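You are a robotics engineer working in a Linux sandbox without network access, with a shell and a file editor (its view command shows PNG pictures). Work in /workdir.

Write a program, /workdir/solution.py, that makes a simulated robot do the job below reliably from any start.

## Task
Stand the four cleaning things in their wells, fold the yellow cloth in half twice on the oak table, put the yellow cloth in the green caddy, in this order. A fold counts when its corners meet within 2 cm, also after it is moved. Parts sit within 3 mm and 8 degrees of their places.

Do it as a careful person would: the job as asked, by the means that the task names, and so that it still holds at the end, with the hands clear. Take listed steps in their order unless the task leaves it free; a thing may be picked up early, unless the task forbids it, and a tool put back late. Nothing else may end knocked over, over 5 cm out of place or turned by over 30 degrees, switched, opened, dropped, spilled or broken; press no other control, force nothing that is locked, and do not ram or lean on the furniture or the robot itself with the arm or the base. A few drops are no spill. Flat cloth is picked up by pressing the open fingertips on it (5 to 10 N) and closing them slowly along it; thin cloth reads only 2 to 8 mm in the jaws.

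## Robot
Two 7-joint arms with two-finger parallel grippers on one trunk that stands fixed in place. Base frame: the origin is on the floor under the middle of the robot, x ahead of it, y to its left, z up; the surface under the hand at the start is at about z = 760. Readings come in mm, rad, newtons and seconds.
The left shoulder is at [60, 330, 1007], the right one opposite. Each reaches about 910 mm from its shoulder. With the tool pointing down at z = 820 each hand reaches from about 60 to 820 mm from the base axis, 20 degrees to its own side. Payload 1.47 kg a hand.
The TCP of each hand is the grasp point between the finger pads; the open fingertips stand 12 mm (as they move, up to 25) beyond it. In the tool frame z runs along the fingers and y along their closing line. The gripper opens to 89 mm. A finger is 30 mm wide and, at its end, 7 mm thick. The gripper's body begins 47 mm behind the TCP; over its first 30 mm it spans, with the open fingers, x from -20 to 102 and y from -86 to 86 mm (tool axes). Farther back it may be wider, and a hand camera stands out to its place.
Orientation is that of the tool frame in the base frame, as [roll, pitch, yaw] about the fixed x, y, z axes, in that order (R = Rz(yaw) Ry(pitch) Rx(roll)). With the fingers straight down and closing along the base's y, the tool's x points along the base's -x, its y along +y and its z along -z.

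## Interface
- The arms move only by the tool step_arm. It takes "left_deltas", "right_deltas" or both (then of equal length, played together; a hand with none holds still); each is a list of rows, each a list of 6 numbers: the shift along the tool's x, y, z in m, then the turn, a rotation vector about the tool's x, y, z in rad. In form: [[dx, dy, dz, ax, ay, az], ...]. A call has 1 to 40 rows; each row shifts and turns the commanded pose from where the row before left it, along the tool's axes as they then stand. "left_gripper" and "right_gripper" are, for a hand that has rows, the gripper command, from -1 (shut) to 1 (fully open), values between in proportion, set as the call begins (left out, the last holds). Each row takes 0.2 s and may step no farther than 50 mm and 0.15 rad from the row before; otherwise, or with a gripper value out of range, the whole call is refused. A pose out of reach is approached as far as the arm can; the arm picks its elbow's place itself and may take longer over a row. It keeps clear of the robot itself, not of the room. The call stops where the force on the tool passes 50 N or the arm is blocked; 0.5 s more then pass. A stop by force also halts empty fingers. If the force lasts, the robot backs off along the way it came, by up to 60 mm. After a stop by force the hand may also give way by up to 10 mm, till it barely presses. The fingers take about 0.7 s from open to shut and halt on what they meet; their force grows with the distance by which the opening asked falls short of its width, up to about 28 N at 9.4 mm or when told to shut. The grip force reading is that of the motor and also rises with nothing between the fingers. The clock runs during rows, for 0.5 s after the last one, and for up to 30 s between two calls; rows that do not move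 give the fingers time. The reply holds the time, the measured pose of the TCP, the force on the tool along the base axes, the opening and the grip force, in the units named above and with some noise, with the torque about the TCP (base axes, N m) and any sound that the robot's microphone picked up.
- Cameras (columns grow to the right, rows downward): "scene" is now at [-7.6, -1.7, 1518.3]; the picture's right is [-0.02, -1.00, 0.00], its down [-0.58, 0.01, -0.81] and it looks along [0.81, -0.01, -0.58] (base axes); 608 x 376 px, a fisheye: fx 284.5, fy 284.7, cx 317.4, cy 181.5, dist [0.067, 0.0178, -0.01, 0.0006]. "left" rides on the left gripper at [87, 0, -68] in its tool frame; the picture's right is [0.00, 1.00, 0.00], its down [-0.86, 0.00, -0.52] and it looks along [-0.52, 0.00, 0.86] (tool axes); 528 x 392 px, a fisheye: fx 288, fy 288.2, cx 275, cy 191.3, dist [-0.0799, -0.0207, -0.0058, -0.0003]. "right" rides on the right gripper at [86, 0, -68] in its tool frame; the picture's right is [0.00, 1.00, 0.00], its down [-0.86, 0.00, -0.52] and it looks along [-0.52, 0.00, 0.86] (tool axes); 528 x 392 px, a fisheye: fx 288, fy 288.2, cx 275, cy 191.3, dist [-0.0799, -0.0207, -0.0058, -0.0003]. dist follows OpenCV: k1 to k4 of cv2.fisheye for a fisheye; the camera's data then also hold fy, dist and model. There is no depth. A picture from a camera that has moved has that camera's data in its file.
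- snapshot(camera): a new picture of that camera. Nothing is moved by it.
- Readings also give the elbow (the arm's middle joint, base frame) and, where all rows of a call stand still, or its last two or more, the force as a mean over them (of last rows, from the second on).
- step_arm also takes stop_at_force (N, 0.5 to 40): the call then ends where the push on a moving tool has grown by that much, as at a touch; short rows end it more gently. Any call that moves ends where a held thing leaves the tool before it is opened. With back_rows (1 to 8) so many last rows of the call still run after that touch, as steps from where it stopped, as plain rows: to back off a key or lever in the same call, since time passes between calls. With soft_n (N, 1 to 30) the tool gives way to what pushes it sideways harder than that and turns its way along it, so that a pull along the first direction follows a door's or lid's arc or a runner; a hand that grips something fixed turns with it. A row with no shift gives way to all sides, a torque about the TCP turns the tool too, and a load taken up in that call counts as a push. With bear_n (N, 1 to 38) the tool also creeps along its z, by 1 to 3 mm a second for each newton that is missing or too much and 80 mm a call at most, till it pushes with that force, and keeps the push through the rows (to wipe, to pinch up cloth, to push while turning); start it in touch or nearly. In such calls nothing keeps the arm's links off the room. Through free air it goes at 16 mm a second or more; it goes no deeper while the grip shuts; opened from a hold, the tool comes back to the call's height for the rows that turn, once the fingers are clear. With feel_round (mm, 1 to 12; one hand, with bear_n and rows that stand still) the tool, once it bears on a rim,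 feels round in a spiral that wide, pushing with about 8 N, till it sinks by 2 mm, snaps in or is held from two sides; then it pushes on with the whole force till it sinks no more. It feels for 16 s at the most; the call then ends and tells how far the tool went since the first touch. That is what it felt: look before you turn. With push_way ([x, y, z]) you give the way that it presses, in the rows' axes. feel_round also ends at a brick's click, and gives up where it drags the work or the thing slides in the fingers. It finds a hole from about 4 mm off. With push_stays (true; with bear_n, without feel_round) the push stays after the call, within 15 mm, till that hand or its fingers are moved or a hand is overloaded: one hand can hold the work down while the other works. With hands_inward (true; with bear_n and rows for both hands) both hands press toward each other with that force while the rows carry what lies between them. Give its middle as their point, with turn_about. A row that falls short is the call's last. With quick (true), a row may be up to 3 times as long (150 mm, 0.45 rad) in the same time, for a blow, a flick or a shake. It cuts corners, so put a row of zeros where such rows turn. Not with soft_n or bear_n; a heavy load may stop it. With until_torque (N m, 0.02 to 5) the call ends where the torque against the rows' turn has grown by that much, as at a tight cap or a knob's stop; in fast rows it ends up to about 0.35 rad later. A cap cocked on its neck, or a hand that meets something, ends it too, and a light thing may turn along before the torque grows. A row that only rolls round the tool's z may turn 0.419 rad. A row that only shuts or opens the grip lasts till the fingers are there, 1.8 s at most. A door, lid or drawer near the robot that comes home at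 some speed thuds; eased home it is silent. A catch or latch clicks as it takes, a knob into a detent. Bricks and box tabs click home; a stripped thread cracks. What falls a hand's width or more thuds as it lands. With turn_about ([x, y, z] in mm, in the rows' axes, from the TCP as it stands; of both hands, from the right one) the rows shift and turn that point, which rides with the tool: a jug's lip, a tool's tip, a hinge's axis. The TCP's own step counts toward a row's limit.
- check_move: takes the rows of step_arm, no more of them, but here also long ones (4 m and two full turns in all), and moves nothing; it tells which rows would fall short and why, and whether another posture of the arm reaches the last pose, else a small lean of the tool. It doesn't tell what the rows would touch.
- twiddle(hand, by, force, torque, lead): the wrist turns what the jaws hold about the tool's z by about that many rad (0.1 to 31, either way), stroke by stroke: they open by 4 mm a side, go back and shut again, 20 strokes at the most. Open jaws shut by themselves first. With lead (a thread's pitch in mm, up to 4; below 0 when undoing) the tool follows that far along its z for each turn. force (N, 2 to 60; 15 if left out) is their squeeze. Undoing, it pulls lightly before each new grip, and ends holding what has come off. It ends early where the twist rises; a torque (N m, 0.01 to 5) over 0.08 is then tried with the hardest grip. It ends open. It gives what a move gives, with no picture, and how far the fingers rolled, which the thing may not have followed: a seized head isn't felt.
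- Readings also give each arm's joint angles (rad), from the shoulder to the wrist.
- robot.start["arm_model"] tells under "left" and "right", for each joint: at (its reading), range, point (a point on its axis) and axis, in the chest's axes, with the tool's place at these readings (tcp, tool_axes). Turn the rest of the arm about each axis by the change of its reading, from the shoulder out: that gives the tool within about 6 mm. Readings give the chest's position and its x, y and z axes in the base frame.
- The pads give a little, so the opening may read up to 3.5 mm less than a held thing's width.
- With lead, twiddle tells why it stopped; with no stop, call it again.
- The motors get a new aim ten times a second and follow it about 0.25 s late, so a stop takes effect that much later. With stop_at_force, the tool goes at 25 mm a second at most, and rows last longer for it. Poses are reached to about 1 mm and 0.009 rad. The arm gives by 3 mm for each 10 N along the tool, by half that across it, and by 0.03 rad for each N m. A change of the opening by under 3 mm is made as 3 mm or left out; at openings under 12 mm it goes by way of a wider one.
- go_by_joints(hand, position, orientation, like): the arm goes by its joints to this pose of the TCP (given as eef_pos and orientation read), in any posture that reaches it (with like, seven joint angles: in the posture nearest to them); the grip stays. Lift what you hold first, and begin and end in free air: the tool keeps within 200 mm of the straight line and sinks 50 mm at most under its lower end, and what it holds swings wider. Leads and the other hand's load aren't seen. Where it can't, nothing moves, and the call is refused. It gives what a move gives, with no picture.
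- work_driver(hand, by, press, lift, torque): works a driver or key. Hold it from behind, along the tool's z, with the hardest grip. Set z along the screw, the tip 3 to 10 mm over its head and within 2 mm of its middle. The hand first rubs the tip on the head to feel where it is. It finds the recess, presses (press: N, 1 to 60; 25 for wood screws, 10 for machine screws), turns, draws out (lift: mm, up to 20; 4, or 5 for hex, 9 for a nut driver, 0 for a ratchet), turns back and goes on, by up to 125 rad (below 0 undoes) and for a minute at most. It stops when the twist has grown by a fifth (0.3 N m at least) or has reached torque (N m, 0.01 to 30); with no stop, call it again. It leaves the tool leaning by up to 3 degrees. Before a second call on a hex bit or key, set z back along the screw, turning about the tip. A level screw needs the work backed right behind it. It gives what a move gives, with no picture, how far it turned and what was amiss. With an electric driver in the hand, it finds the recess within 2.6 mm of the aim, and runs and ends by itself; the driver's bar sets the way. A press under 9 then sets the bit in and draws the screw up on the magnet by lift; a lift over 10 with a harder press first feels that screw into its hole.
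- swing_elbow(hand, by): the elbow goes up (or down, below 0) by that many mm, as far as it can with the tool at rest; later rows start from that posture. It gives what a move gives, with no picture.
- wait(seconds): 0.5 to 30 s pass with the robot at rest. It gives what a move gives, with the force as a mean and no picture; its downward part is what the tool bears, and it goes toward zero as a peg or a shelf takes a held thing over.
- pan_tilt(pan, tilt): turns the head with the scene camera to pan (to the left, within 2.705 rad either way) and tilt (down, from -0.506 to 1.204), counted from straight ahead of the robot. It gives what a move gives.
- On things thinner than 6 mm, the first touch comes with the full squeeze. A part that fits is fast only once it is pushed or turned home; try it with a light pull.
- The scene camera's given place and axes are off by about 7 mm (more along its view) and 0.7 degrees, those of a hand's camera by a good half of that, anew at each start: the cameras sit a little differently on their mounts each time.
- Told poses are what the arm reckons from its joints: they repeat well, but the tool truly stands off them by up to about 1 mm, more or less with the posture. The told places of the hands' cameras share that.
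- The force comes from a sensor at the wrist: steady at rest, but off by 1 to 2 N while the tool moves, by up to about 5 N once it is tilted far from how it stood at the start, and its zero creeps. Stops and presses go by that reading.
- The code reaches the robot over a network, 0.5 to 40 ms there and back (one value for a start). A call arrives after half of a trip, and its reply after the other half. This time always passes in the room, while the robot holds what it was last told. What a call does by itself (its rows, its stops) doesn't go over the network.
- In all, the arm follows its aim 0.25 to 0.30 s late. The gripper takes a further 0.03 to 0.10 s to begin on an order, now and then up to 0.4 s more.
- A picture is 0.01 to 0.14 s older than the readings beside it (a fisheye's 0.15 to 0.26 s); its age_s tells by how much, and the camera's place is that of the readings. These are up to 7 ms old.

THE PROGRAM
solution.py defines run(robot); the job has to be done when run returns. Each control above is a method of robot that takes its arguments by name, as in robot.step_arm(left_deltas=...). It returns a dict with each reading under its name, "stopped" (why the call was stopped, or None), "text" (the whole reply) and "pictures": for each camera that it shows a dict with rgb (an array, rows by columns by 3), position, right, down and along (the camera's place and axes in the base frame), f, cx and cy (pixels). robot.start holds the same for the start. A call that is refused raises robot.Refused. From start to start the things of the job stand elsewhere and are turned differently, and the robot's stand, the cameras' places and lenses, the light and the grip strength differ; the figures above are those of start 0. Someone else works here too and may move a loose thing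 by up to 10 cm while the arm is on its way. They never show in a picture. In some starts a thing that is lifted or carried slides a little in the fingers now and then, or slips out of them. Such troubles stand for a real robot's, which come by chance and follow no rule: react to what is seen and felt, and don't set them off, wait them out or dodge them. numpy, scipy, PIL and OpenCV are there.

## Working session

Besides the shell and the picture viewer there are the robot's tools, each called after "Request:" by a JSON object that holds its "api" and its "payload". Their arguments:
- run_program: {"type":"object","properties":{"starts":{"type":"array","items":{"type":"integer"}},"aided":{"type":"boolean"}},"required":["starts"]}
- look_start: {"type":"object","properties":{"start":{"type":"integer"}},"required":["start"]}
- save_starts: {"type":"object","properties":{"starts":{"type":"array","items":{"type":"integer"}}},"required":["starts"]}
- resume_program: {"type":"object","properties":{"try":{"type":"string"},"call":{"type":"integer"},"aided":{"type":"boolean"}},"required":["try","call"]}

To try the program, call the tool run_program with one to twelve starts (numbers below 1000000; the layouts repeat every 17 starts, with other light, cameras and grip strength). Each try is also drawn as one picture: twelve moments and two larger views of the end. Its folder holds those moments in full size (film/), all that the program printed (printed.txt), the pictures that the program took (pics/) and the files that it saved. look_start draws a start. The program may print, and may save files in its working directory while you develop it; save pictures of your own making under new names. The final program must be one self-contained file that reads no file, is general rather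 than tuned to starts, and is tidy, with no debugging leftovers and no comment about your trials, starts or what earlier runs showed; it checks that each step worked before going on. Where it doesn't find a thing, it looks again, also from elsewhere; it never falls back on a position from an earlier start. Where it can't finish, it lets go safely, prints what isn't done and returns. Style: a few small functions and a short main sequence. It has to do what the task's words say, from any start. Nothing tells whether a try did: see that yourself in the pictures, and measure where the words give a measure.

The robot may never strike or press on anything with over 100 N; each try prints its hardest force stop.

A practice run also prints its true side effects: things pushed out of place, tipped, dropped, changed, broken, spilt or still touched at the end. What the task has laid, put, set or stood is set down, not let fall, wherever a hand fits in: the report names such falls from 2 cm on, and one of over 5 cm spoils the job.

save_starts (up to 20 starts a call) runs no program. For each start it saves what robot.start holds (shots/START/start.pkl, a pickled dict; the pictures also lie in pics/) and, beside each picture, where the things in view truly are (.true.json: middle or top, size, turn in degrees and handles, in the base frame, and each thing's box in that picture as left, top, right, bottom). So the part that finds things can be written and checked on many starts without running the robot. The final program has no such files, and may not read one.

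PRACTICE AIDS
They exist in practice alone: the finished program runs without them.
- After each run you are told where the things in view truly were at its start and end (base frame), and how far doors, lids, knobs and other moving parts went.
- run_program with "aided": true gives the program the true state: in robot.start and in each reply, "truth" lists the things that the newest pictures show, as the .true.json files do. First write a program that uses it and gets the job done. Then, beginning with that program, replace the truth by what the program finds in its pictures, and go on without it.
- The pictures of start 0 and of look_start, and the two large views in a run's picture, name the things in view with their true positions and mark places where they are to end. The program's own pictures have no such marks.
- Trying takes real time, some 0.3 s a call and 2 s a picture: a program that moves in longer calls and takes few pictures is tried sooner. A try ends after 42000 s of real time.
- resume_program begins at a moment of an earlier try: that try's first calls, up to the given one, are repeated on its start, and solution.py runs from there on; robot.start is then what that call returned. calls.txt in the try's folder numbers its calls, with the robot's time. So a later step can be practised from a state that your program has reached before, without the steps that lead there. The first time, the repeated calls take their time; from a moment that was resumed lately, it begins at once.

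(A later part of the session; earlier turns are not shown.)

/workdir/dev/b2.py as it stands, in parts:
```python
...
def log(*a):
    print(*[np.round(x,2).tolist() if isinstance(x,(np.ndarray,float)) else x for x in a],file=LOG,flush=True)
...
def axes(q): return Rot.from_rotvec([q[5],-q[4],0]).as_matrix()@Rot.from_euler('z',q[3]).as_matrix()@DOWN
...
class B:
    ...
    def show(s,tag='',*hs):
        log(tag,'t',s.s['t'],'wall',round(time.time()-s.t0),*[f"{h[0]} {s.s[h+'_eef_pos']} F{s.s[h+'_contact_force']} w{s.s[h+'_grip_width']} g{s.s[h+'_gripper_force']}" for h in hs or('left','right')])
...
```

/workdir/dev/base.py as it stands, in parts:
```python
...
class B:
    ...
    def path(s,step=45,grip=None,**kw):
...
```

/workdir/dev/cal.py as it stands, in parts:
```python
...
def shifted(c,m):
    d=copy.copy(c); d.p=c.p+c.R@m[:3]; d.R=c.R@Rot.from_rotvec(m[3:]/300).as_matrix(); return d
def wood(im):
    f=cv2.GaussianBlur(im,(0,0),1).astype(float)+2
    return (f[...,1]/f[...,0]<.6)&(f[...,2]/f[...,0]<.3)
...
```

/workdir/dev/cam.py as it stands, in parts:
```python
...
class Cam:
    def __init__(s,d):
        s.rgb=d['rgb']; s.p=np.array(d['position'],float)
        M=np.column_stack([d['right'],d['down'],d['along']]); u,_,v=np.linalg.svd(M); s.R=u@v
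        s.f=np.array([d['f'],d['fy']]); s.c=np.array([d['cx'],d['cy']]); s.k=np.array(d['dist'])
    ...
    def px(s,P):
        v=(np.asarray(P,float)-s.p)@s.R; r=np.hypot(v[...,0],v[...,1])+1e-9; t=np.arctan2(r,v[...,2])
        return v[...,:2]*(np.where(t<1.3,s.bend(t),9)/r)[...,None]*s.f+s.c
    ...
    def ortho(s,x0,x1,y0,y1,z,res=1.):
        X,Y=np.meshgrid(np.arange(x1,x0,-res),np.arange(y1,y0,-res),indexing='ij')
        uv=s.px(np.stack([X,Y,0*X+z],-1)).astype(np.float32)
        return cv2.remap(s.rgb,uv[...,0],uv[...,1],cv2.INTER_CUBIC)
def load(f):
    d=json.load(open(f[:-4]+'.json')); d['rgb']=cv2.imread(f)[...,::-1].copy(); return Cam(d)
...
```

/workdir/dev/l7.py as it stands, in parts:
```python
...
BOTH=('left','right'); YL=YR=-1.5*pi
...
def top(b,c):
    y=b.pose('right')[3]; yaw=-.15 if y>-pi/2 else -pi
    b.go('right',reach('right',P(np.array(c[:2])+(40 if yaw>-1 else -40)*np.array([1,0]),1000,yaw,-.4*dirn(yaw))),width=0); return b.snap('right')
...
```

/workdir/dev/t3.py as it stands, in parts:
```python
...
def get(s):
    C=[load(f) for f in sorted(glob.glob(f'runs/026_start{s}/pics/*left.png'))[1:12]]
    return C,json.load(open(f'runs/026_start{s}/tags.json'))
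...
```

View /workdir/v/a.png

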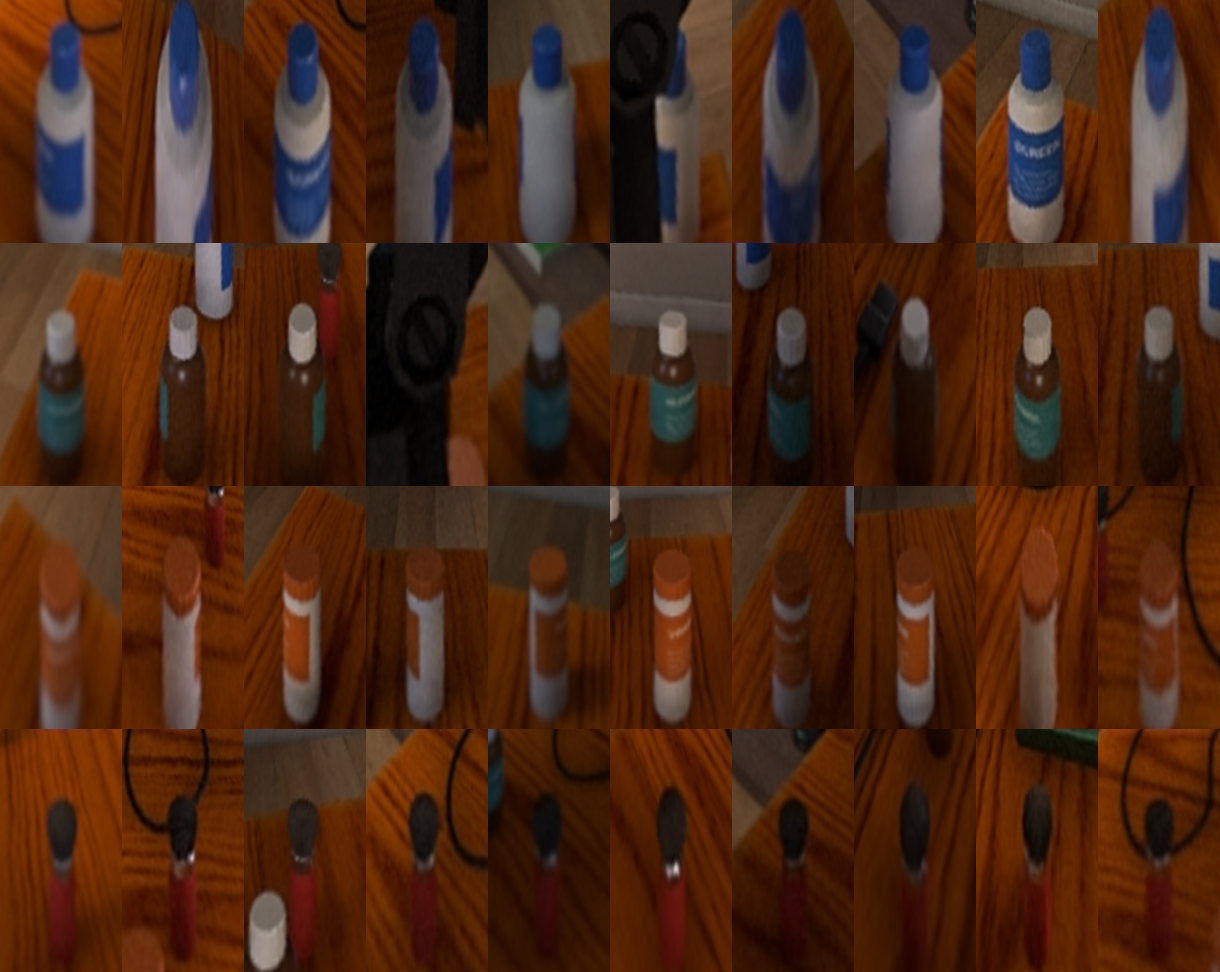

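```bash
cd /workdir && cat > dev/t4.py <<'E'
import sys,pickle; sys.path.insert(0,'/workdir/dev')
from t3 import *
M=pickle.load(open('dev/mounts.pkl','rb'))
PR={'screen spray':dict(top=(116,0),cap=(106,9.5),sh=(76,18),mid=(40,18),foot=(7,18)),
'alcohol bottle':dict(top=(90,0),cap=(83,9.5),sh=(55,15),mid=(30,15),foot=(6,15)),
'swab tube':dict(top=(88,0),cap=(82,12.5),sh=(68,12),mid=(40,12),foot=(7,12)),
'lens brush':dict(top=(85,3),sh=(45,9),mid=(30,9),foot=(10,9))}
out={}
for s in S:
    C,d=get(s); C=[shifted(c,M[s]) for c in C]
    for i,c in enumerate(C[:5]):
        f=cv2.GaussianBlur(c.rgb,(0,0),.7).astype(float)+2; o=c.ortho(450,750,100,450,760); w=wood(o); W=np.median(o[w],0)+2
        def add(k,P):
            u=c.px(P)
            if np.linalg.norm((u-c.c)/[220,170])<1 and not(abs(u[0]-c.c[0])<60 and u[1]>220) and u[1]<300:
                v=f[int(round(u[1])),int(round(u[0]))]; out.setdefault(k,[]).append([v[1]/v[0],v[2]/v[0],v[2]/v[1],v.max()/W[0],v.max()])
        L=d['log'][min(i+1,len(d['log'])-1)]
        for n in PR:
            if n not in L: continue
            p=np.array(L[n][:2]); e=c.p[:2]-p; D=np.linalg.norm(e); e/=D
            for k,(z,r) in PR[n].items():
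                if k=='top' or D>90: add(n+' '+k,np.r_[p+r*e,760+z])
        p=np.array(L['green caddy'][:2]); a=np.radians(d['T']['green caddy']['yaw']); u=np.array([np.cos(a),np.sin(a)])
        add('tray',np.r_[p+29*u,764]); add('foam',np.r_[p-70*u,786]); add('cloth',d['T']['yellow cloth']['centre'])
        for k in range(30): 
            I=np.argwhere(w)[np.random.randint(w.sum())]; add('wood',[750-I[0],450-I[1],760])
print('G/R  B/R  B/G  max/woodR  max (5,50,95 pct)')
for k,v in sorted(out.items()): print(f'{k:22s}',len(v),*[str(x.round(2).tolist()) for x in np.percentile(v,[5,50,95],axis=0).T])
E
python dev/t4.py
```

```text
G/R  B/R  B/G  max/woodR  max (5,50,95 pct)
alcohol bottle cap     21 [0.78, 0.9, 1.02] [0.65, 0.84, 1.1] [0.84, 0.93, 1.08] [0.77, 1.21, 2.04] [73.0, 96.0, 155.0]
alcohol bottle foot    30 [0.27, 0.39, 0.44] [0.05, 0.08, 0.17] [0.15, 0.23, 0.42] [0.29, 0.44, 0.67] [24.9, 39.0, 51.2]
alcohol bottle mid     27 [0.31, 1.16, 1.67] [0.07, 0.97, 1.82] [0.23, 0.85, 1.09] [0.27, 0.54, 0.89] [28.6, 38.0, 75.7]
alcohol bottle sh      25 [0.38, 0.93, 1.74] [0.13, 0.75, 1.89] [0.33, 0.79, 1.09] [0.3, 0.48, 0.84] [27.8, 40.0, 60.6]
alcohol bottle top     33 [0.9, 0.91, 1.01] [0.8, 0.85, 0.97] [0.88, 0.93, 0.98] [1.26, 1.51, 1.65] [94.2, 127.0, 150.0]
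cloth                  3 [0.77, 0.79, 0.82] [0.19, 0.2, 0.22] [0.25, 0.25, 0.28] [1.46, 1.47, 1.49] [86.6, 119.0, 151.4]
foam                   41 [0.89, 0.97, 1.04] [0.83, 0.94, 1.07] [0.92, 0.97, 1.09] [0.28, 0.38, 0.45] [22.0, 30.0, 42.0]
lens brush foot        34 [0.15, 0.21, 0.29] [0.04, 0.12, 0.16] [0.2, 0.53, 0.74] [0.55, 0.74, 1.08] [40.95, 66.0, 84.05]
lens brush mid         33 [0.17, 0.21, 0.25] [0.08, 0.14, 0.19] [0.4, 0.65, 0.82] [0.7, 0.84, 1.3] [52.6, 72.0, 98.0]
lens brush sh          31 [0.18, 0.21, 0.26] [0.09, 0.14, 0.2] [0.44, 0.67, 0.83] [0.74, 0.96, 1.42] [57.0, 81.0, 106.5]
lens brush top         30 [0.74, 0.79, 0.87] [0.57, 0.69, 0.77] [0.77, 0.86, 0.97] [0.26, 0.38, 0.5] [19.9, 34.0, 48.1]
screen spray cap       19 [1.16, 1.4, 1.83] [1.94, 2.4, 3.55] [1.63, 1.75, 1.99] [0.48, 0.95, 1.34] [45.6, 84.0, 105.5]
screen spray foot      32 [0.66, 0.85, 0.93] [0.49, 0.83, 1.0] [0.74, 0.98, 1.07] [0.68, 0.92, 1.55] [52.0, 83.5, 121.9]
screen spray mid       27 [0.86, 1.29, 1.85] [0.81, 2.16, 3.73] [0.94, 1.62, 2.01] [0.44, 0.93, 1.64] [43.5, 85.0, 121.8]
screen spray sh        25 [0.84, 0.92, 1.02] [0.78, 0.92, 1.08] [0.89, 1.0, 1.09] [0.77, 1.28, 1.95] [72.8, 112.0, 153.8]
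screen spray top       23 [1.28, 1.81, 2.12] [1.99, 3.31, 4.26] [1.59, 1.84, 2.02] [0.78, 0.98, 1.1] [64.6, 86.0, 113.1]
swab tube cap          29 [0.39, 0.49, 0.62] [0.12, 0.26, 0.47] [0.3, 0.54, 0.75] [0.82, 1.0, 1.71] [63.4, 96.0, 126.2]
swab tube foot         31 [0.6, 0.77, 0.88] [0.46, 0.67, 0.88] [0.74, 0.89, 1.0] [0.61, 0.93, 1.39] [45.5, 80.0, 109.0]
swab tube mid          29 [0.41, 0.49, 0.85] [0.11, 0.23, 0.85] [0.27, 0.48, 1.0] [0.73, 1.03, 1.76] [56.6, 100.0, 127.8]
swab tube sh           29 [0.54, 0.72, 0.86] [0.36, 0.62, 0.85] [0.65, 0.85, 0.99] [0.87, 1.15, 2.01] [62.6, 112.0, 149.4]
swab tube top          32 [0.43, 0.46, 0.53] [0.13, 0.18, 0.34] [0.3, 0.39, 0.65] [0.97, 1.27, 1.46] [71.95, 100.5, 128.0]
tray                   36 [1.47, 1.59, 1.72] [1.02, 1.12, 1.24] [0.67, 0.7, 0.77] [0.65, 0.81, 1.0] [52.0, 65.5, 89.75]
wood                   1234 [0.32, 0.4, 0.45] [0.02, 0.04, 0.13] [0.05, 0.09, 0.29] [0.65, 0.98, 1.24] [48.0, 83.0, 119.0]
```

```bash
cd /workdir && ls shots/0 shots/0/pics && python - <<'E'
import json,glob,numpy as np
N=('screen spray','alcohol bottle','swab tube','lens brush')
for s in range(17):
    T={}
    for f in glob.glob(f'shots/{s}/**/*.true.json',recursive=True):
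        d=json.load(open(f)); d=d if isinstance(d,list) else d.get('things',d)
        for x in d: T[x['name']+('T' if 'top' in x else '')]=x
    c=np.array(T['green caddy']['centre'][:2]); a=np.radians(T['green caddy']['yaw']); u=np.array([np.cos(a),np.sin(a)]); v=np.array([-u[1],u[0]])
    D=lambda p:int(np.linalg.norm(np.array(p[:2])-[60,330]))
    print(s,c.astype(int),int(np.degrees(a)),'wells',[D(c-94.4*u+k*v) for k in(66.4,11.6,-36.4,-77.2)],'items',[(int(T[n]['centre'][0]),int(T[n]['centre'][1]),D(T[n]['centre'])) if n in T else None for n in N])
E
```

```text
shots/0:
pics
start.pkl

shots/0/pics:
000_left.json
000_left.png
000_left.true.json
000_right.json
000_right.png
000_right.true.json
000_scene.json
000_scene.png
000_scene.true.json
0 [556 246] -87 wells [557, 502, 454, 414] items [(718, 230, 665), (601, 478, 560), (761, 455, 712), (615, 419, 562)]
1 [561 137] 74 wells [489, 542, 588, 628] items [(745, 388, 687), (471, 366, 412), (521, 478, 484), (592, 329, 532)]
2 [591  18] -105 wells [663, 609, 561, 521] items [(544, 333, 484), (539, 224, 490), (726, 286, 667), (788, 270, 730)]
3 [554 147] -94 wells [574, 519, 472, 431] items [(693, 365, 633), (568, 331, 508), (456, 327, 396), (595, 384, 537)]
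4 [454 161] -90 wells [466, 412, 365, 325] items [(701, 235, 648), (397, 371, 339), (456, 377, 398), (696, 388, 638)]
5 [532 247] -172 wells [590, 572, 561, 554] items [(577, 442, 528), (724, 472, 679), (482, 467, 443), (716, 394, 659)]
6 [534  80] -98 wells [577, 523, 475, 435] items [(402, 386, 346), (500, 369, 441), (550, 303, 490), (695, 321, 635)]
7 [597  51] -94 wells [638, 585, 539, 499] items [(697, 237, 643), (568, 318, 508), (778, 268, 720), (610, 215, 561)]
8 [640 100] -86 wells [652, 600, 554, 516] items [(625, 379, 567), (735, 457, 686), (537, 500, 506), (742, 324, 682)]
9 [589  88] -104 wells [638, 583, 535, 494] items [(508, 404, 454), (564, 286, 505), (493, 274, 436), (748, 409, 692)]
10 [552 147] -91 wells [567, 512, 465, 425] items [(729, 434, 677), (712, 151, 676), (567, 341, 507), (691, 222, 640)]
11 [575 162] 114 wells [567, 601, 633, 662] items [(506, 408, 452), (600, 359, 540), (781, 446, 730), (683, 392, 626)]
12 [568 -21] -81 wells [611, 565, 527, 496] items [(751, 321, 691), (546, 352, 486), (536, 206, 491), (669, 215, 619)]
13 [546   8] -89 wells [595, 545, 502, 467] items [(439, 278, 382), (774, 129, 741), (584, 246, 530), (687, 153, 651)]
14 [554   6] 180 wells [706, 677, 654, 638] items [(444, 238, 394), (561, 195, 518), (701, 206, 652), (645, 172, 605)]
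15 [571  46] -87 wells [601, 551, 507, 470] items [(623, 341, 563), (567, 255, 512), (761, 267, 703), (802, 322, 742)]
16 [585 153] -90 wells [597, 542, 495, 455] items [(722, 419, 667), (572, 388, 515), (737, 303, 677), (657, 381, 599)]
```

```bash
cd /workdir
mkdir -p src && cat > src/p1.py <<'E'
"""Stand the cleaning things in their wells, fold the cloth twice and lay it in the caddy.

Lengths are in mm and angles in rad, in the robot's base frame. A hand pose is the vector
(x, y, z, yaw, lean x, lean y); at yaw 0 the hand's camera is on the side toward the robot.
"""
import copy
import itertools
from collections import namedtuple

import cv2
import numpy as np
from numpy import pi
from numpy.linalg import norm
from scipy.optimize import least_squares
from scipy.spatial.transform import Rotation

LEFT, RIGHT = BOTH = ('left', 'right')
SHOULDER = {LEFT: np.array([60., 330, 1007]), RIGHT: np.array([60., -330, 1007])}
CAMERA = np.array([87., 0, -68])     # in the tool's axes
TABLE, TRAY, RIM = 760., 764., 786.  # heights of the table, the caddy's floor and its rim
WELL_ROW = -94.4                     # along the caddy, from its middle

# grip: height of the grip; well: place across the caddy; profile: (height, radius);
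# marks: (height, colours seen there), the first one on the top.
Item = namedtuple('Item', 'name grip well profile marks')
ITEMS = (
    Item('lens brush', 50, -77.2, ((0, 8), (3, 9), (52, 9), (64, 7), (72, 9.5), (80, 10.5), (87, 8), (90, 4)),
         ((88, 'dark'), (76, 'dark'), (45, 'red'), (28, 'red'), (10, 'red'))),
    Item('swab tube', 62, -36.4, ((0, 11), (3, 12), (74, 12), (75, 12.5), (88, 12.5)),
         ((88, 'orange'), (82, 'orange'), (68, 'white'), (40, 'white orange'), (7, 'white'))),
    Item('alcohol bottle', 56, 11.6, ((0, 14), (3, 15), (60, 15), (70, 9.5), (90, 9.5)),
         ((90, 'white'), (83, 'white'), (55, 'teal brown'), (30, 'teal brown'), (6, 'brown'))),
    Item('screen spray', 78, 66.4, ((0, 17), (3, 18), (84, 18), (92, 9.5), (116, 9.5)),
         ((116, 'blue'), (106, 'blue'), (76, 'white'), (40, 'white blue'), (7, 'white'))),
)


class Failed(Exception):
    """A step did not work."""


# ---------------------------------------------------------------- geometry

def unit(v):
    return np.asarray(v, float) / norm(v)


def angle(v):
    return np.arctan2(v[1], v[0])


def heading(a):
    return np.stack([np.cos(a), np.sin(a)], -1)


def turned(v, a):
    return np.asarray(v, float) @ np.array([heading(a), heading(a + pi / 2)])


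def wrap(a, low=-pi, period=2 * pi):
    return (a - low) % period + low


def at_height(xy, z):
    xy = np.asarray(xy, float)
    return np.concatenate([xy, (0 * xy[..., 0] + z)[..., None]], -1)


def grid(centre, half, step=1.):
    """The points of a square, indexed by x and y."""
    s = np.arange(-half, half + step / 2, step)
    return np.stack(np.meshgrid(centre[0] + s, centre[1] + s, indexing='ij'), -1)


def peak(score):
    return np.unravel_index(score.argmax(), score.shape)


# ---------------------------------------------------------------- seeing

class View:
    """A fisheye picture with the place of its camera."""

    def __init__(self, picture):
        self.rgb = picture['rgb'].astype(np.float32)
        self.place = np.array(picture['position'], float)
        u, _, v = np.linalg.svd(np.column_stack([picture[k] for k in ('right', 'down', 'along')]))
        self.axes = u @ v
        self.focal = np.array([picture['f'], picture['fy']])
        self.centre = np.array([picture['cx'], picture['cy']])
        self.angles = np.linspace(0, 1.25, 500)
        self.radii = self.angles * np.polyval([*picture['dist'][::-1], 1], self.angles ** 2)

    def corrected(self, mount):
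        """The view with the camera shifted and turned on its mount."""
        view = copy.copy(self)
        view.place = self.place + self.axes @ mount[:3]
        view.axes = self.axes @ Rotation.from_rotvec(mount[3:] / 300).as_matrix()
        return view

    def pixels(self, points):
        v = (points - self.place) @ self.axes
        r = np.hypot(v[..., 0], v[..., 1]) + 1e-9
        bent = np.interp(np.arctan2(r, v[..., 2]), self.angles, self.radii, right=9)
        return v[..., :2] * (bent / r)[..., None] * self.focal + self.centre

    def on_table(self, pixels):
        w = (pixels - self.centre) / self.focal
        r = norm(w, axis=-1, keepdims=True) + 1e-9
        a = np.interp(r, self.radii, self.angles)
        ray = np.concatenate([w * np.sin(a) / r, np.cos(a)], -1) @ self.axes.T
        return self.place[:2] + ray[..., :2] * (TABLE - self.place[2]) / ray[..., 2:]

    def sample(self, image, points):
        """The values of an image of this view at a two-dimensional array of points."""
        return cv2.remap(np.float32(image), np.float32(self.pixels(points)), None, cv2.INTER_LINEAR)

    def colour(self, names):
        """The mask of the pixels that have one of the named colours."""
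        r, g, b = cv2.split(cv2.GaussianBlur(self.rgb, (0, 0), .8) + 2)
        wood = (g < .58 * r) & (b < .36 * g)
        light = np.maximum(r, b) / (np.median(r[wood]) if wood.any() else 90)
        g, b = g / r, b / g
        masks = dict(
            wood=wood, red=(g < .29) & (b > .38), brown=(g < .7) & (light < .68),
            orange=(g > .39) & (g < .65) & (b > .26) & (light > .7),
            white=(g > .6) & (g < 1.15) & (b > .72) & (b < 1.25) & (light > .58),
            dark=(g > .6) & (g < 1.2) & (b > .65) & (light < .58) & (light > .06),
            blue=(g > 1.1) & (b > 1.35), teal=(g > 1.05) & (b > .8) & (b < 1.3),
            green=(g > 1.2) & (b < .9), yellow=(g > .64) & (g < 1.1) & (b < .55))
        return np.any([masks[name] for name in names.split()], 0)

    def map(self, names, xy, z):
        """Where, of a grid of places at one height, the named colours are seen."""
        return self.sample(self.colour(names), at_height(xy, z))


def grain_matches(a, b, centre, half=200):
    """Pairs of pixels at which two views show the same grain of the table."""
    xy = grid(centre, half)
    bare = a.map('wood', xy, TABLE) * b.map('wood', xy, TABLE)
    grain = [v.sample(v.rgb[..., :2].sum(2), at_height(xy, TABLE)) for v in (a, b)]
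    grain = [cv2.GaussianBlur(g, (0, 0), 1) / (cv2.GaussianBlur(g, (0, 0), 8) + 5) for g in grain]
    pairs = []
    for i, j in itertools.product(range(40, 2 * half - 40, 24), repeat=2):
        patch = np.s_[i - 24:i + 25, j - 24:j + 25]
        if bare[patch].mean() > .93:
            score = cv2.matchTemplate(grain[1][i - 40:i + 41, j - 40:j + 41], grain[0][patch], cv2.TM_CCOEFF_NORMED)
            if score.max() > .7:
                pairs.append([a.pixels(at_height(xy[i, j], TABLE)),
                              b.pixels(at_height(xy[i, j] + peak(score) - 16, TABLE))])
    return np.reshape(pairs, (-1, 2, 2))


def fit_mount(views, centre):
    """The error of a camera's mount that makes its views agree on the table's grain."""
    matches = [(a, b, grain_matches(a, b, centre)) for a, b in itertools.combinations(views, 2)]

    def misfit(mount):
        apart = [a.corrected(mount).on_table(m[:, 0]) - b.corrected(mount).on_table(m[:, 1]) for a, b, m in matches]
        return np.concatenate([np.concatenate(apart).ravel(), mount / 4])
    return least_squares(misfit, np.zeros(6), loss='soft_l1', f_scale=.7).x


def edge_strength(view, points, normals, shifts):
    """For each shift of an outline, how strongly the picture changes across it."""
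    rgb = cv2.GaussianBlur(view.rgb, (0, 0), .6) + 4
    total = rgb.sum(2, keepdims=True)
    tone = np.dstack([rgb / total, .2 * np.log(total)])
    points = points + at_height(shifts.reshape(-1, 1, 2), 0)
    inner, outer = (view.sample(tone, points + at_height(side * normals, 0)) for side in (-1, 1))
    change = np.tanh(norm(inner - outer, axis=2) / .2) * (inner[..., 3] * outer[..., 3] > 0)
    return change.mean(1).reshape(shifts.shape[:-1])


def silhouette(view, item, foot):
    """Points and outward normals of the outline that an upright item shows to a view."""
    height, radius = np.transpose(item.profile)
    z = np.unique(np.r_[np.arange(0, height[-1], 2.), height])
    r, z = np.interp(z, height, radius), z + foot[2]
    scale = (view.place[2] - foot[2]) / (view.place[2] - z)
    middles, radii = (foot - view.place)[:2] * scale[:, None], r * scale
    around = heading(np.linspace(0, 2 * pi, 72, endpoint=False))
    rings = middles[:, None] + radii[:, None, None] * around
    ring, k = np.nonzero((norm(rings[:, :, None] - middles, axis=3) > radii - .02).all(2))
    return at_height(foot[:2] + r[ring, None] * around[k], z[ring]), around[k]


def find_item(views, item, centre, half, base=TABLE):
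    """The foot of an upright item within a square, or None."""
    xy, scores = grid(centre, half, 2), []
    for view in views:
        toward = view.place[:2] - xy
        toward /= norm(toward, axis=2, keepdims=True) + 1e-9
        marks = [view.map(names, xy + (k > 0) * np.interp(z, *np.transpose(item.profile)) * toward, base + z)
                 for k, (z, names) in enumerate(item.marks)]
        scores.append(cv2.GaussianBlur(np.mean(marks, 0), (0, 0), 1.2))
    best = peak(np.sum(np.square(scores), 0))
    seen = [view for view, score in zip(views, scores) if score[best] > .6]
    if not seen:
        return None
    foot = at_height(xy[best], base)
    for shifts in (grid((0, 0), 8, 1), grid((0, 0), 2, .2)):
        strength = sum(edge_strength(view, *silhouette(view, item, foot), shifts) for view in seen)
        foot[:2] += shifts[peak(strength)]
    return foot


class Caddy(namedtuple('Caddy', 'middle yaw')):
    """The caddy's place; its yaw points from the wells to the tray."""

    def point(self, along, across=0.):
        return self.middle + turned(np.stack(np.broadcast_arrays(along, across), -1), self.yaw)

    def well(self, item):
        return self.point(WELL_ROW, item.well)

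    def outline(self):
        """Points and outward normals of the wells' mouths and of the rim."""
        around, s = heading(np.linspace(0, 2 * pi, 48, endpoint=False)), np.linspace(-.9, .9, 24)
        points = [self.well(item) + (width_of(item) / 2 + .5) * around for item in ITEMS]
        normals = [around] * len(ITEMS)
        for side in (-1, 1):
            points += [self.point(126 * side, 96 * s), self.point(126 * s, 96 * side)]
            normals += [side * heading(self.yaw + a + 0 * s) for a in (0, pi / 2)]
        return at_height(np.concatenate(points), RIM), np.concatenate(normals)


def width_of(item):
    return 2 * item.profile[1][1]


def fit_caddy(view, caddy):
    """The caddy's place, refined on the edges that a view shows."""
    for half, step in ((8, 1), (1.6, .2)):
        shifts = grid((0, 0), half, step)
        turns = [Caddy(caddy.middle, caddy.yaw + a) for a in np.arange(-5, 6) * step / 100]
        strength = np.array([edge_strength(view, *c.outline(), shifts) for c in turns])
        k, i, j = peak(strength)
        caddy = Caddy(caddy.middle + shifts[i, j], turns[k].yaw)
    return caddy


def find_caddy(view, centre, half):
    """The caddy within a square, or None."""
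    xy = grid(centre, half + 170, 2)
    green = np.uint8(view.map('green', xy, RIM) > .5)
    blobs = cv2.findContours(cv2.morphologyEx(green, cv2.MORPH_OPEN, np.ones((7, 7))), 0, 1)[0]
    if not blobs:
        return None
    tray = max(blobs, key=cv2.contourArea)[:, 0]
    middle, size, degrees = cv2.minAreaRect(np.float32(xy[tray[:, 1], tray[:, 0]]))
    if not 165 < min(size) <= max(size) < 210:
        return None
    ways = [Caddy(middle - 30 * heading(a), a) for a in np.radians(degrees) + np.arange(4) * pi / 2]
    foam = [view.map('dark', c.point(*np.mgrid[-120:-66:4, -88:88:4]), RIM).mean() for c in ways]
    return fit_caddy(view, ways[np.argmax(foam)]) if max(foam) > .4 else None
E
cat > dev/t5.py <<'E'
import sys,glob,json,time,pickle; sys.path.insert(0,'/workdir/src')
from p1 import *
S=(18,19,20,21,22,23,26,27,31,32)
def load(f):
    d=json.load(open(f[:-4]+'.json')); d['rgb']=cv2.imread(f)[...,::-1].copy(); return View(d)
def get(s):
    return [load(f) for f in sorted(glob.glob(f'runs/026_start{s}/pics/*left.png'))[1:12]],json.load(open(f'runs/026_start{s}/tags.json'))
R=lambda x:None if x is None else np.round(x,1).tolist()
if __name__=='__main__':
  for s in S:
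    C,d=get(s); t=time.time(); m=fit_mount(C[:4],(640,300)); C=[c.corrected(m) for c in C]; print(s,R(m),round(time.time()-t,1))
    for it in ITEMS:
        p=np.array(d['T'][it.name]['centre'][:2]); E=lambda f:None if f is None else R(f[:2]-p)
        print('  ',it.name[:6],E(find_item(C[:4],it,(620,300),300)),'|',*[E(find_item([c],it,p+[30,-20],120)) for c in C[:5]])
    out=[]
    for i in (0,1,2,4):
        p=np.array(d['log'][i+1]['green caddy'][:2]); k=find_caddy(C[i],(560,120),150)
        out.append(None if k is None else R(np.r_[k.middle-p,np.degrees(wrap(k.yaw-np.radians(d['T']['green caddy']['yaw'])))]))
    print('   caddy',*out,round(time.time()-t,1))
E
python dev/t5.py
```

```text
18 [-2.2, 1.4, -6.0, 2.7, -1.2, 0.3] 0.9
   lens b [0.0, -1.8] | [1.0, -1.6] [-0.4, -2.6] None None [-0.4, -2.2]
   swab t [1.4, -4.4] | [1.2, -5.8] None [2.0, -5.6] [2.0, -4.2] [0.6, -7.8]
   alcoho [0.2, -1.6] | [-2.2, 1.6] [0.6, -2.2] [-4.4, -2.0] [-4.0, -1.6] [0.6, -2.0]
   screen [-0.2, -3.4] | [-0.8, -4.6] [-0.8, -5.8] [-0.8, -3.4] [-0.8, -2.2] [-1.8, -5.0]
   caddy [2.0, -1.7, -0.7] [1.0, -1.4, -0.5] [2.5, -2.3, -0.9] [0.8, -1.9, -0.4] 7.7
19 [3.4, 3.1, -2.5, -1.2, -0.8, 3.1] 0.9
   lens b [0.0, -0.8] | [0.0, -1.2] [0.4, -0.8] [-0.4, -0.6] [-1.8, -0.4] [1.8, 0.6]
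   swab t [-1.2, -0.2] | [-2.0, 0.2] [-1.2, -1.0] [-1.8, 0.2] [-1.6, 1.4] [-0.4, -2.0]
   alcoho [0.0, 1.4] | [1.0, 2.2] [0.0, 1.2] [-0.8, 0.8] [-0.8, 1.0] [0.2, 1.0]
   screen [0.8, -1.2] | [0.8, -1.0] [0.8, -1.6] [0.0, -0.2] [0.8, 0.6] [1.2, -2.4]
   caddy [-0.3, 1.0, 0.4] None [-0.2, 1.3, 0.5] [0.5, 0.6, 0.3] 6.9
20 [-2.1, 3.0, -5.0, -1.7, -0.7, 0.0] 0.6
   lens b [-1.6, -0.4] | [-1.8, -0.4] [-1.4, -0.6] [-2.6, 0.2] None [-1.8, -0.8]
   swab t [-1.0, 0.0] | [0.2, -1.4] [-0.2, -1.0] [98.0, 4.4] [-0.8, 1.0] [-1.2, -2.4]
   alcoho [-1.4, 0.8] | [-1.4, 0.8] [-1.4, 1.0] [-0.6, 0.4] [-1.8, 0.8] [-1.6, 0.2]
   screen [-3.2, -0.6] | [-4.4, -1.8] [-3.0, -2.4] [-4.2, -1.0] [-4.2, 0.4] [-4.0, -4.0]
   caddy [-2.8, 0.5, 0.2] [-2.4, 0.9, 0.3] [-2.6, 0.7, 0.4] [-2.6, -0.0, 0.3] 5.3
21 [0.6, -0.8, -5.0, -0.4, -0.6, 0.3] 0.7
   lens b [-2.2, 1.4] | [-1.8, 1.6] [-1.8, 0.6] [-1.6, 1.8] [-2.4, 1.4] None
   swab t [-0.8, 0.8] | None [-0.4, -0.8] [-5.2, 9.0] [-0.2, 1.2] [-1.4, -0.8]
   alcoho [409.8, -206.4] | None [-1.8, 0.4] [56.0, 7.4] [-16.2, 4.0] [-1.4, 1.6]
   screen [-2.4, 2.6] | [-3.0, 2.6] [-2.8, 1.6] [-2.6, 3.4] [-3.2, 3.8] None
   caddy [-0.2, 0.8, 0.1] [-0.5, 0.9, 0.2] [1.2, 1.0, 0.6] [-1.0, 1.0, -0.2] 5.9
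22 [3.5, 1.3, 1.9, -1.3, -1.3, 1.5] 0.5
   lens b [-0.6, 1.4] | [-1.2, 0.8] [-1.0, -2.4] [-1.4, 1.2] [-0.6, 1.6] None
   swab t [1.2, 0.0] | [86.8, -16.0] None [1.2, -0.8] [1.4, 0.4] [-0.8, -1.6]
   alcoho [-0.2, 2.2] | [-0.8, 1.2] None [-1.0, 1.4] [0.4, 2.4] [-0.4, 1.2]
   screen [-0.4, -0.6] | [-0.8, -1.6] None [-0.6, -0.4] [-0.2, 0.0] [-1.6, -2.2]
   caddy [-0.6, 1.7, -0.2] [0.1, 0.9, -0.0] [-0.3, 1.8, 0.0] [-0.9, 0.9, -0.3] 4.7
23 [-0.8, -1.7, 8.2, 0.5, -3.3, 0.8] 0.6
   lens b [0.0, -0.4] | [0.0, -0.6] [-0.4, -1.0] [11.6, -2.4] [-0.6, 0.0] [0.6, -0.2]
   swab t [1.0, 0.0] | [1.4, -1.0] [1.4, -1.4] [2.4, 0.6] [-73.6, 63.6] [0.8, -1.8]
   alcoho [1.6, 0.0] | [1.8, 0.2] [2.0, -0.8] [1.2, -0.2] [28.2, 71.2] [1.4, -1.8]
   screen [2.6, -0.6] | None [3.2, -2.4] [3.2, -0.8] [3.4, -0.2] [1.6, -3.2]
   caddy [0.4, 0.8, -0.4] [0.3, 0.5, -0.4] [1.0, 0.9, -0.2] [0.1, 0.2, -0.4] 5.9
26 [-0.8, 3.5, -11.6, 1.8, 1.6, 2.5] 0.6
   lens b [-1.0, -1.2] | [-2.8, -2.8] [1.2, 1.8] [-3.0, -2.2] [-1.0, -1.0] [-0.8, -0.2]
   swab t [0.4, -1.4] | [1.2, -1.8] [1.0, -2.4] [0.4, 0.2] [0.2, 0.2] [0.4, -3.2]
   alcoho [-1.6, -1.2] | [-51.6, 81.8] [-1.6, -1.0] [-1.4, -1.2] [-1.8, -1.0] [-2.0, -1.2]
   screen [0.2, -1.6] | [0.4, -3.0] [0.2, -3.8] [0.8, -1.8] [0.6, -0.8] [-0.2, -5.4]
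   caddy [-0.8, -0.5, -0.1] [-0.5, -0.8, 0.0] [-0.4, -0.6, 0.3] [-1.1, -0.9, 0.1] 5.2
27 [2.7, 5.8, -0.8, 1.8, -2.8, 0.5] 0.7
   lens b [0.4, -0.4] | [0.2, -0.6] [13.0, 3.4] [0.2, -0.2] [0.4, -0.6] [0.2, -0.4]
   swab t [0.4, -0.2] | [0.4, -1.6] [0.8, -2.0] [1.6, -0.2] [0.8, 1.2] [0.4, -2.0]
   alcoho [0.6, -0.8] | None [1.0, -0.8] [0.4, -0.8] [140.0, 33.8] None
   screen [-1.8, -1.4] | [-2.2, -2.4] None [-2.0, -1.8] [-2.0, -0.8] [-1.8, -3.0]
   caddy [0.0, -0.1, 0.1] [0.6, 0.2, 0.3] [0.6, 0.6, 0.4] [0.4, -0.1, 0.3] 6.0
31 [-1.2, 0.7, -1.5, 1.7, -0.4, 1.8] 0.5
   lens b [-0.2, -1.4] | [-0.2, -1.4] None None None [0.4, -0.6]
   swab t [-0.6, -1.4] | None [-1.2, -1.8] [-0.8, -0.6] [-0.6, -0.4] [-1.8, -2.8]
   alcoho [0.0, -0.8] | [-0.2, -0.2] [1.4, -1.4] [-1.2, -1.0] [-0.8, -0.4] [0.0, -0.6]
   screen [0.0, -1.6] | [1.0, -1.4] [0.8, -2.2] [-0.6, -1.4] [0.0, -0.2] [0.2, -3.0]
   caddy [-0.2, -0.8, -0.3] None [-0.2, -1.4, -0.3] [0.0, -0.6, -0.2] 4.8
32 [0.3, 6.0, 3.7, -1.4, 0.6, 2.6] 0.9
   lens b [-1.8, -1.2] | [-1.8, -1.2] [-1.4, -1.2] [-3.4, -1.2] [-1.0, -1.4] None
   swab t [-1.4, -0.8] | [-3.2, -1.6] [-2.2, -1.2] [-1.8, 0.2] [-1.6, -0.2] [-0.8, -3.2]
   alcoho [0.2, 1.4] | [2.0, 2.0] [0.4, 2.6] [-0.4, 0.0] [-1.4, 0.2] [0.8, 1.0]
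   screen [0.4, -0.4] | [-0.6, -1.4] [0.8, -1.4] [0.8, -0.4] [-0.4, 1.0] [0.8, -3.6]
   caddy [-0.6, 1.5, -0.1] None [0.4, 2.1, 0.1] [0.8, 0.7, -0.2] 7.4
```

```bash
cd /workdir && cat > dev/t6.py <<'E'
import sys; sys.path.insert(0,'/workdir/dev')
from t5 import *
ims=[]
for s in (19,23,31,27):
    C,d=get(s); m=fit_mount(C[:5],(640,300)); C=[c.corrected(m) for c in C]
    k=find_caddy(C[4],(560,120),150); k=fit_caddy(C[6],k)
    U,V=np.mgrid[-140:-40:.25,-110:110:.25]
    for i in (4,6):
        im=C[i].sample(C[i].rgb,at_height(k.point(U,V),RIM)); im=np.uint8(np.clip(im*2.2,0,255))
        p,n=k.outline(); uv=turned(p[:,:2]-k.middle,-k.yaw)
        for u,v in uv[::2]: cv2.circle(im,(int(round((v+110)*4)),int(round((u+140)*4))),1,(255,255,0),-1)
        ims.append(im)
cv2.imwrite('v/a.png',np.vstack([np.hstack(ims[i:i+2]) for i in (0,2,4)])[...,::-1])
E
python dev/t6.py
```

```text
(no output)
```

View /workdir/v/a.png

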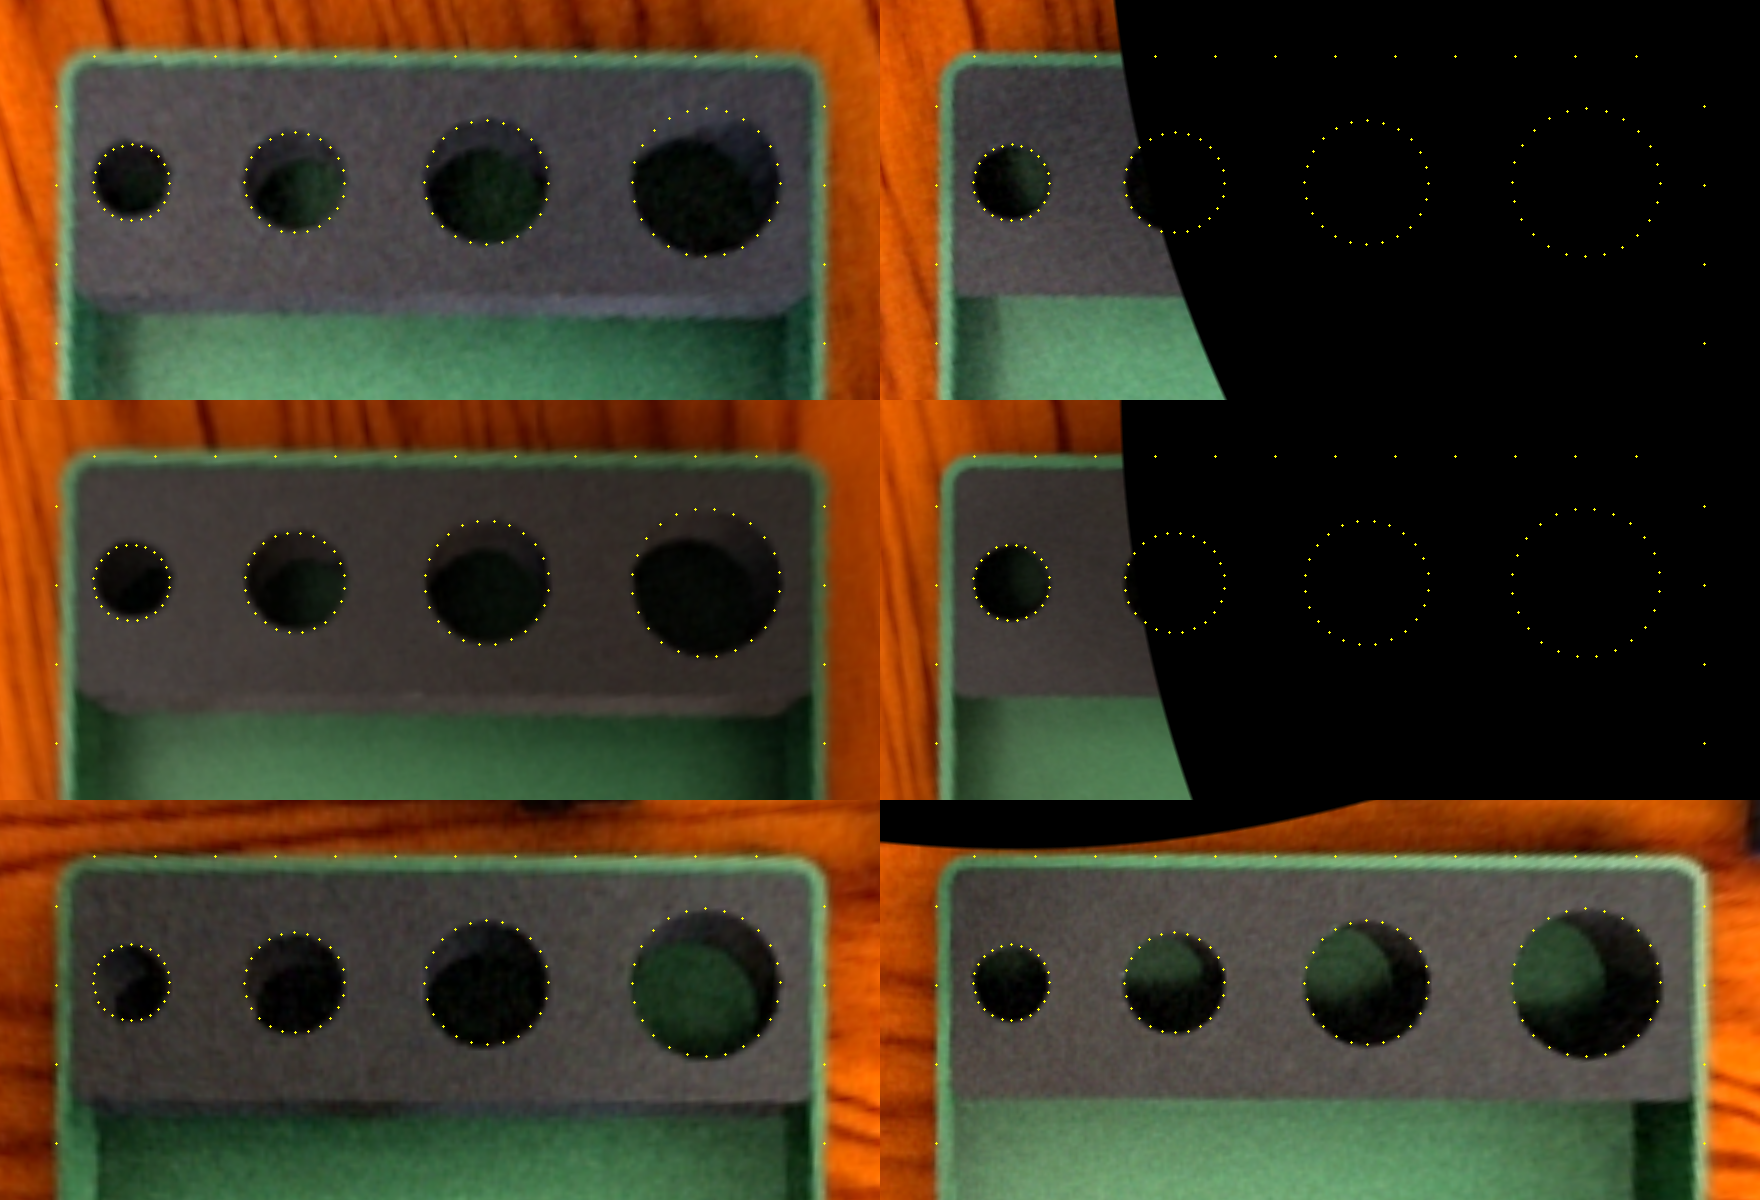

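```bash
cd /workdir && python - <<'E'
s=open('src/p1.py').read()
a=s.index("    def outline(self):"); b=s.index("def width_of")
s=s[:a]+'''    def outline(self):
        """Points and outward normals of the wells' mouths and of the foam around them."""
        around, s = heading(np.linspace(0, 2 * pi, 48, endpoint=False)), np.linspace(-.85, .85, 24)
        points = [self.well(item) + (width_of(item) / 2 + .5) * around for item in ITEMS]
        normals = [around] * len(ITEMS)
        for side in (-1, 1):
            points += [self.point(WELL_ROW + 28.4 * side, 92 * s), self.point(WELL_ROW + 28 * s, 92.4 * side)]
            normals += [heading(self.yaw + a + 0 * s) for a in (0, pi / 2)]
        return at_height(np.concatenate(points), RIM), np.concatenate(normals)


'''+s[b:]
a=s.index("def find_caddy")
s=s[:a]+'''def find_caddy(views, centre, half):
    """The caddy with its middle within a square, or None. A part of it may be hidden."""
    xy, local = grid(centre, half + 172, 4), grid((0, 0), 172, 4)
    green, dark, wood = (np.mean([v.map(c, xy, RIM) for v in views], 0) for c in ('green', 'dark', 'wood'))
    scores, yaws = [], np.arange(0, 2 * pi, pi / 60)
    for yaw in yaws:
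        along, across = np.moveaxis(turned(local, -yaw), 2, 0)
        inside = (abs(along) < 126) & (abs(across) < 96)
        tray = inside & (along > -66)
        parts = ((green, 2. * tray - 1), (dark, .5 * (inside & ~tray)), (wood, -1. * inside))
        scores.append(sum(cv2.matchTemplate(seen, np.float32(part), cv2.TM_CCORR) for seen, part in parts))
    k, i, j = peak(np.array(scores))
    if scores[k][i, j] < 500:
        return None
    return fit_caddy(views, Caddy(grid(centre, half, 4)[i, j], yaws[k]))
'''
s=s.replace('''def fit_caddy(view, caddy):
    """The caddy's place, refined on the edges that a view shows."""''','''def fit_caddy(views, caddy):
    """The caddy's place, refined on the edges that the views show."""''')
s=s.replace("strength = np.array([edge_strength(view, *c.outline(), shifts) for c in turns])","strength = np.array([sum(edge_strength(v, *c.outline(), shifts) for v in views) for c in turns])")
s=s.replace("turns = [Caddy(caddy.middle, caddy.yaw + a) for a in np.arange(-5, 6) * step / 100]","turns = [Caddy(caddy.point(WELL_ROW) - WELL_ROW * heading(yaw), yaw)\n                 for yaw in caddy.yaw + np.arange(-4, 5) * step / 80]")
s=s.replace("Caddy(caddy.middle + shifts[i, j], turns[k].yaw)","Caddy(turns[k].middle + shifts[i, j], turns[k].yaw)")
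open('src/p1.py','w').write(s)
E
cat > dev/t7.py <<'E'
import sys; sys.path.insert(0,'/workdir/dev')
from t5 import *
for s in S:
    C,d=get(s); m=fit_mount(C[:4],(640,300)); C=[c.corrected(m) for c in C]; out=[]; t=time.time()
    for i in ([0,1,2,3],[0],[1],[4],[5],[6]):
        p=np.array(d['log'][i[0]+1]['green caddy'][:2]); k=find_caddy([C[j] for j in i],(560,120),200)
        out.append(None if k is None else R(np.r_[k.middle-p,np.degrees(wrap(k.yaw-np.radians(d['T']['green caddy']['yaw'])))]))
    print(s,*out,round(time.time()-t,1))
E
python dev/t7.py
```

```text
18 [2.2, -2.1, -1.0] [2.2, -2.0, -0.7] [0.7, -0.8, -0.4] [0.9, -1.5, -0.6] [-0.9, -1.3, 0.3] [0.1, -1.8, -0.4] 6.5
19 [-0.5, 0.7, 0.3] [-0.5, 0.7, 0.3] [-6.5, 10.0, -177.4] [0.2, 0.7, 0.1] [0.0, 0.0, 0.0] [0.9, -0.8, 0.6] 5.6
20 [-3.0, 0.5, 0.1] [-3.2, 0.3, -0.0] [-3.0, 0.5, -0.0] [-3.0, -0.3, -0.0] [-2.5, -0.9, -0.1] [-2.4, -1.3, 0.1] 3.8
21 [-1.1, 1.0, -0.3] [-1.5, 1.0, -0.6] [-1.5, 0.4, -0.3] [-1.1, 0.6, -0.3] [-0.7, 0.2, -0.4] [-1.1, 0.2, -0.4] 4.7
22 [-0.9, 1.7, -0.1] [-1.1, 1.9, -0.3] [-0.5, 1.1, -0.1] [-1.1, 1.1, -0.4] [-0.7, 0.7, -0.3] [-0.7, 0.8, -0.3] 3.9
23 [-0.1, 0.5, -0.6] [0.1, 0.5, -0.6] [0.1, 0.3, -0.4] [-0.3, -0.1, -0.6] [-0.1, -0.7, -0.7] [0.9, -0.5, 0.1] 4.8
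26 [-1.2, -1.0, -0.1] [-1.0, -1.0, -0.1] [-1.2, -1.2, -0.1] [-1.6, -1.2, -0.1] [-1.3, -1.3, -0.3] [-1.7, -1.6, -0.4] 3.9
27 [-0.3, 0.0, -0.0] [-0.5, -0.4, -0.1] [-0.1, -0.2, -0.0] [-0.1, -0.4, -0.0] [-0.1, -0.4, -0.1] [-1.4, -1.6, -0.6] 4.8
31 [-0.6, -1.5, -0.3] [-0.6, -1.3, -0.3] [-0.4, -1.8, -0.1] [-0.2, -0.3, -0.4] [-0.2, -0.1, -0.3] [0.0, -0.9, -0.3] 4.1
32 [-0.9, 1.2, -0.3] [-1.1, 1.0, -0.3] [-2.4, -10.0, -178.6] [0.5, 0.4, -0.3] [-0.1, -0.0, -0.4] [-3.4, -3.5, -2.3] 4.7
```

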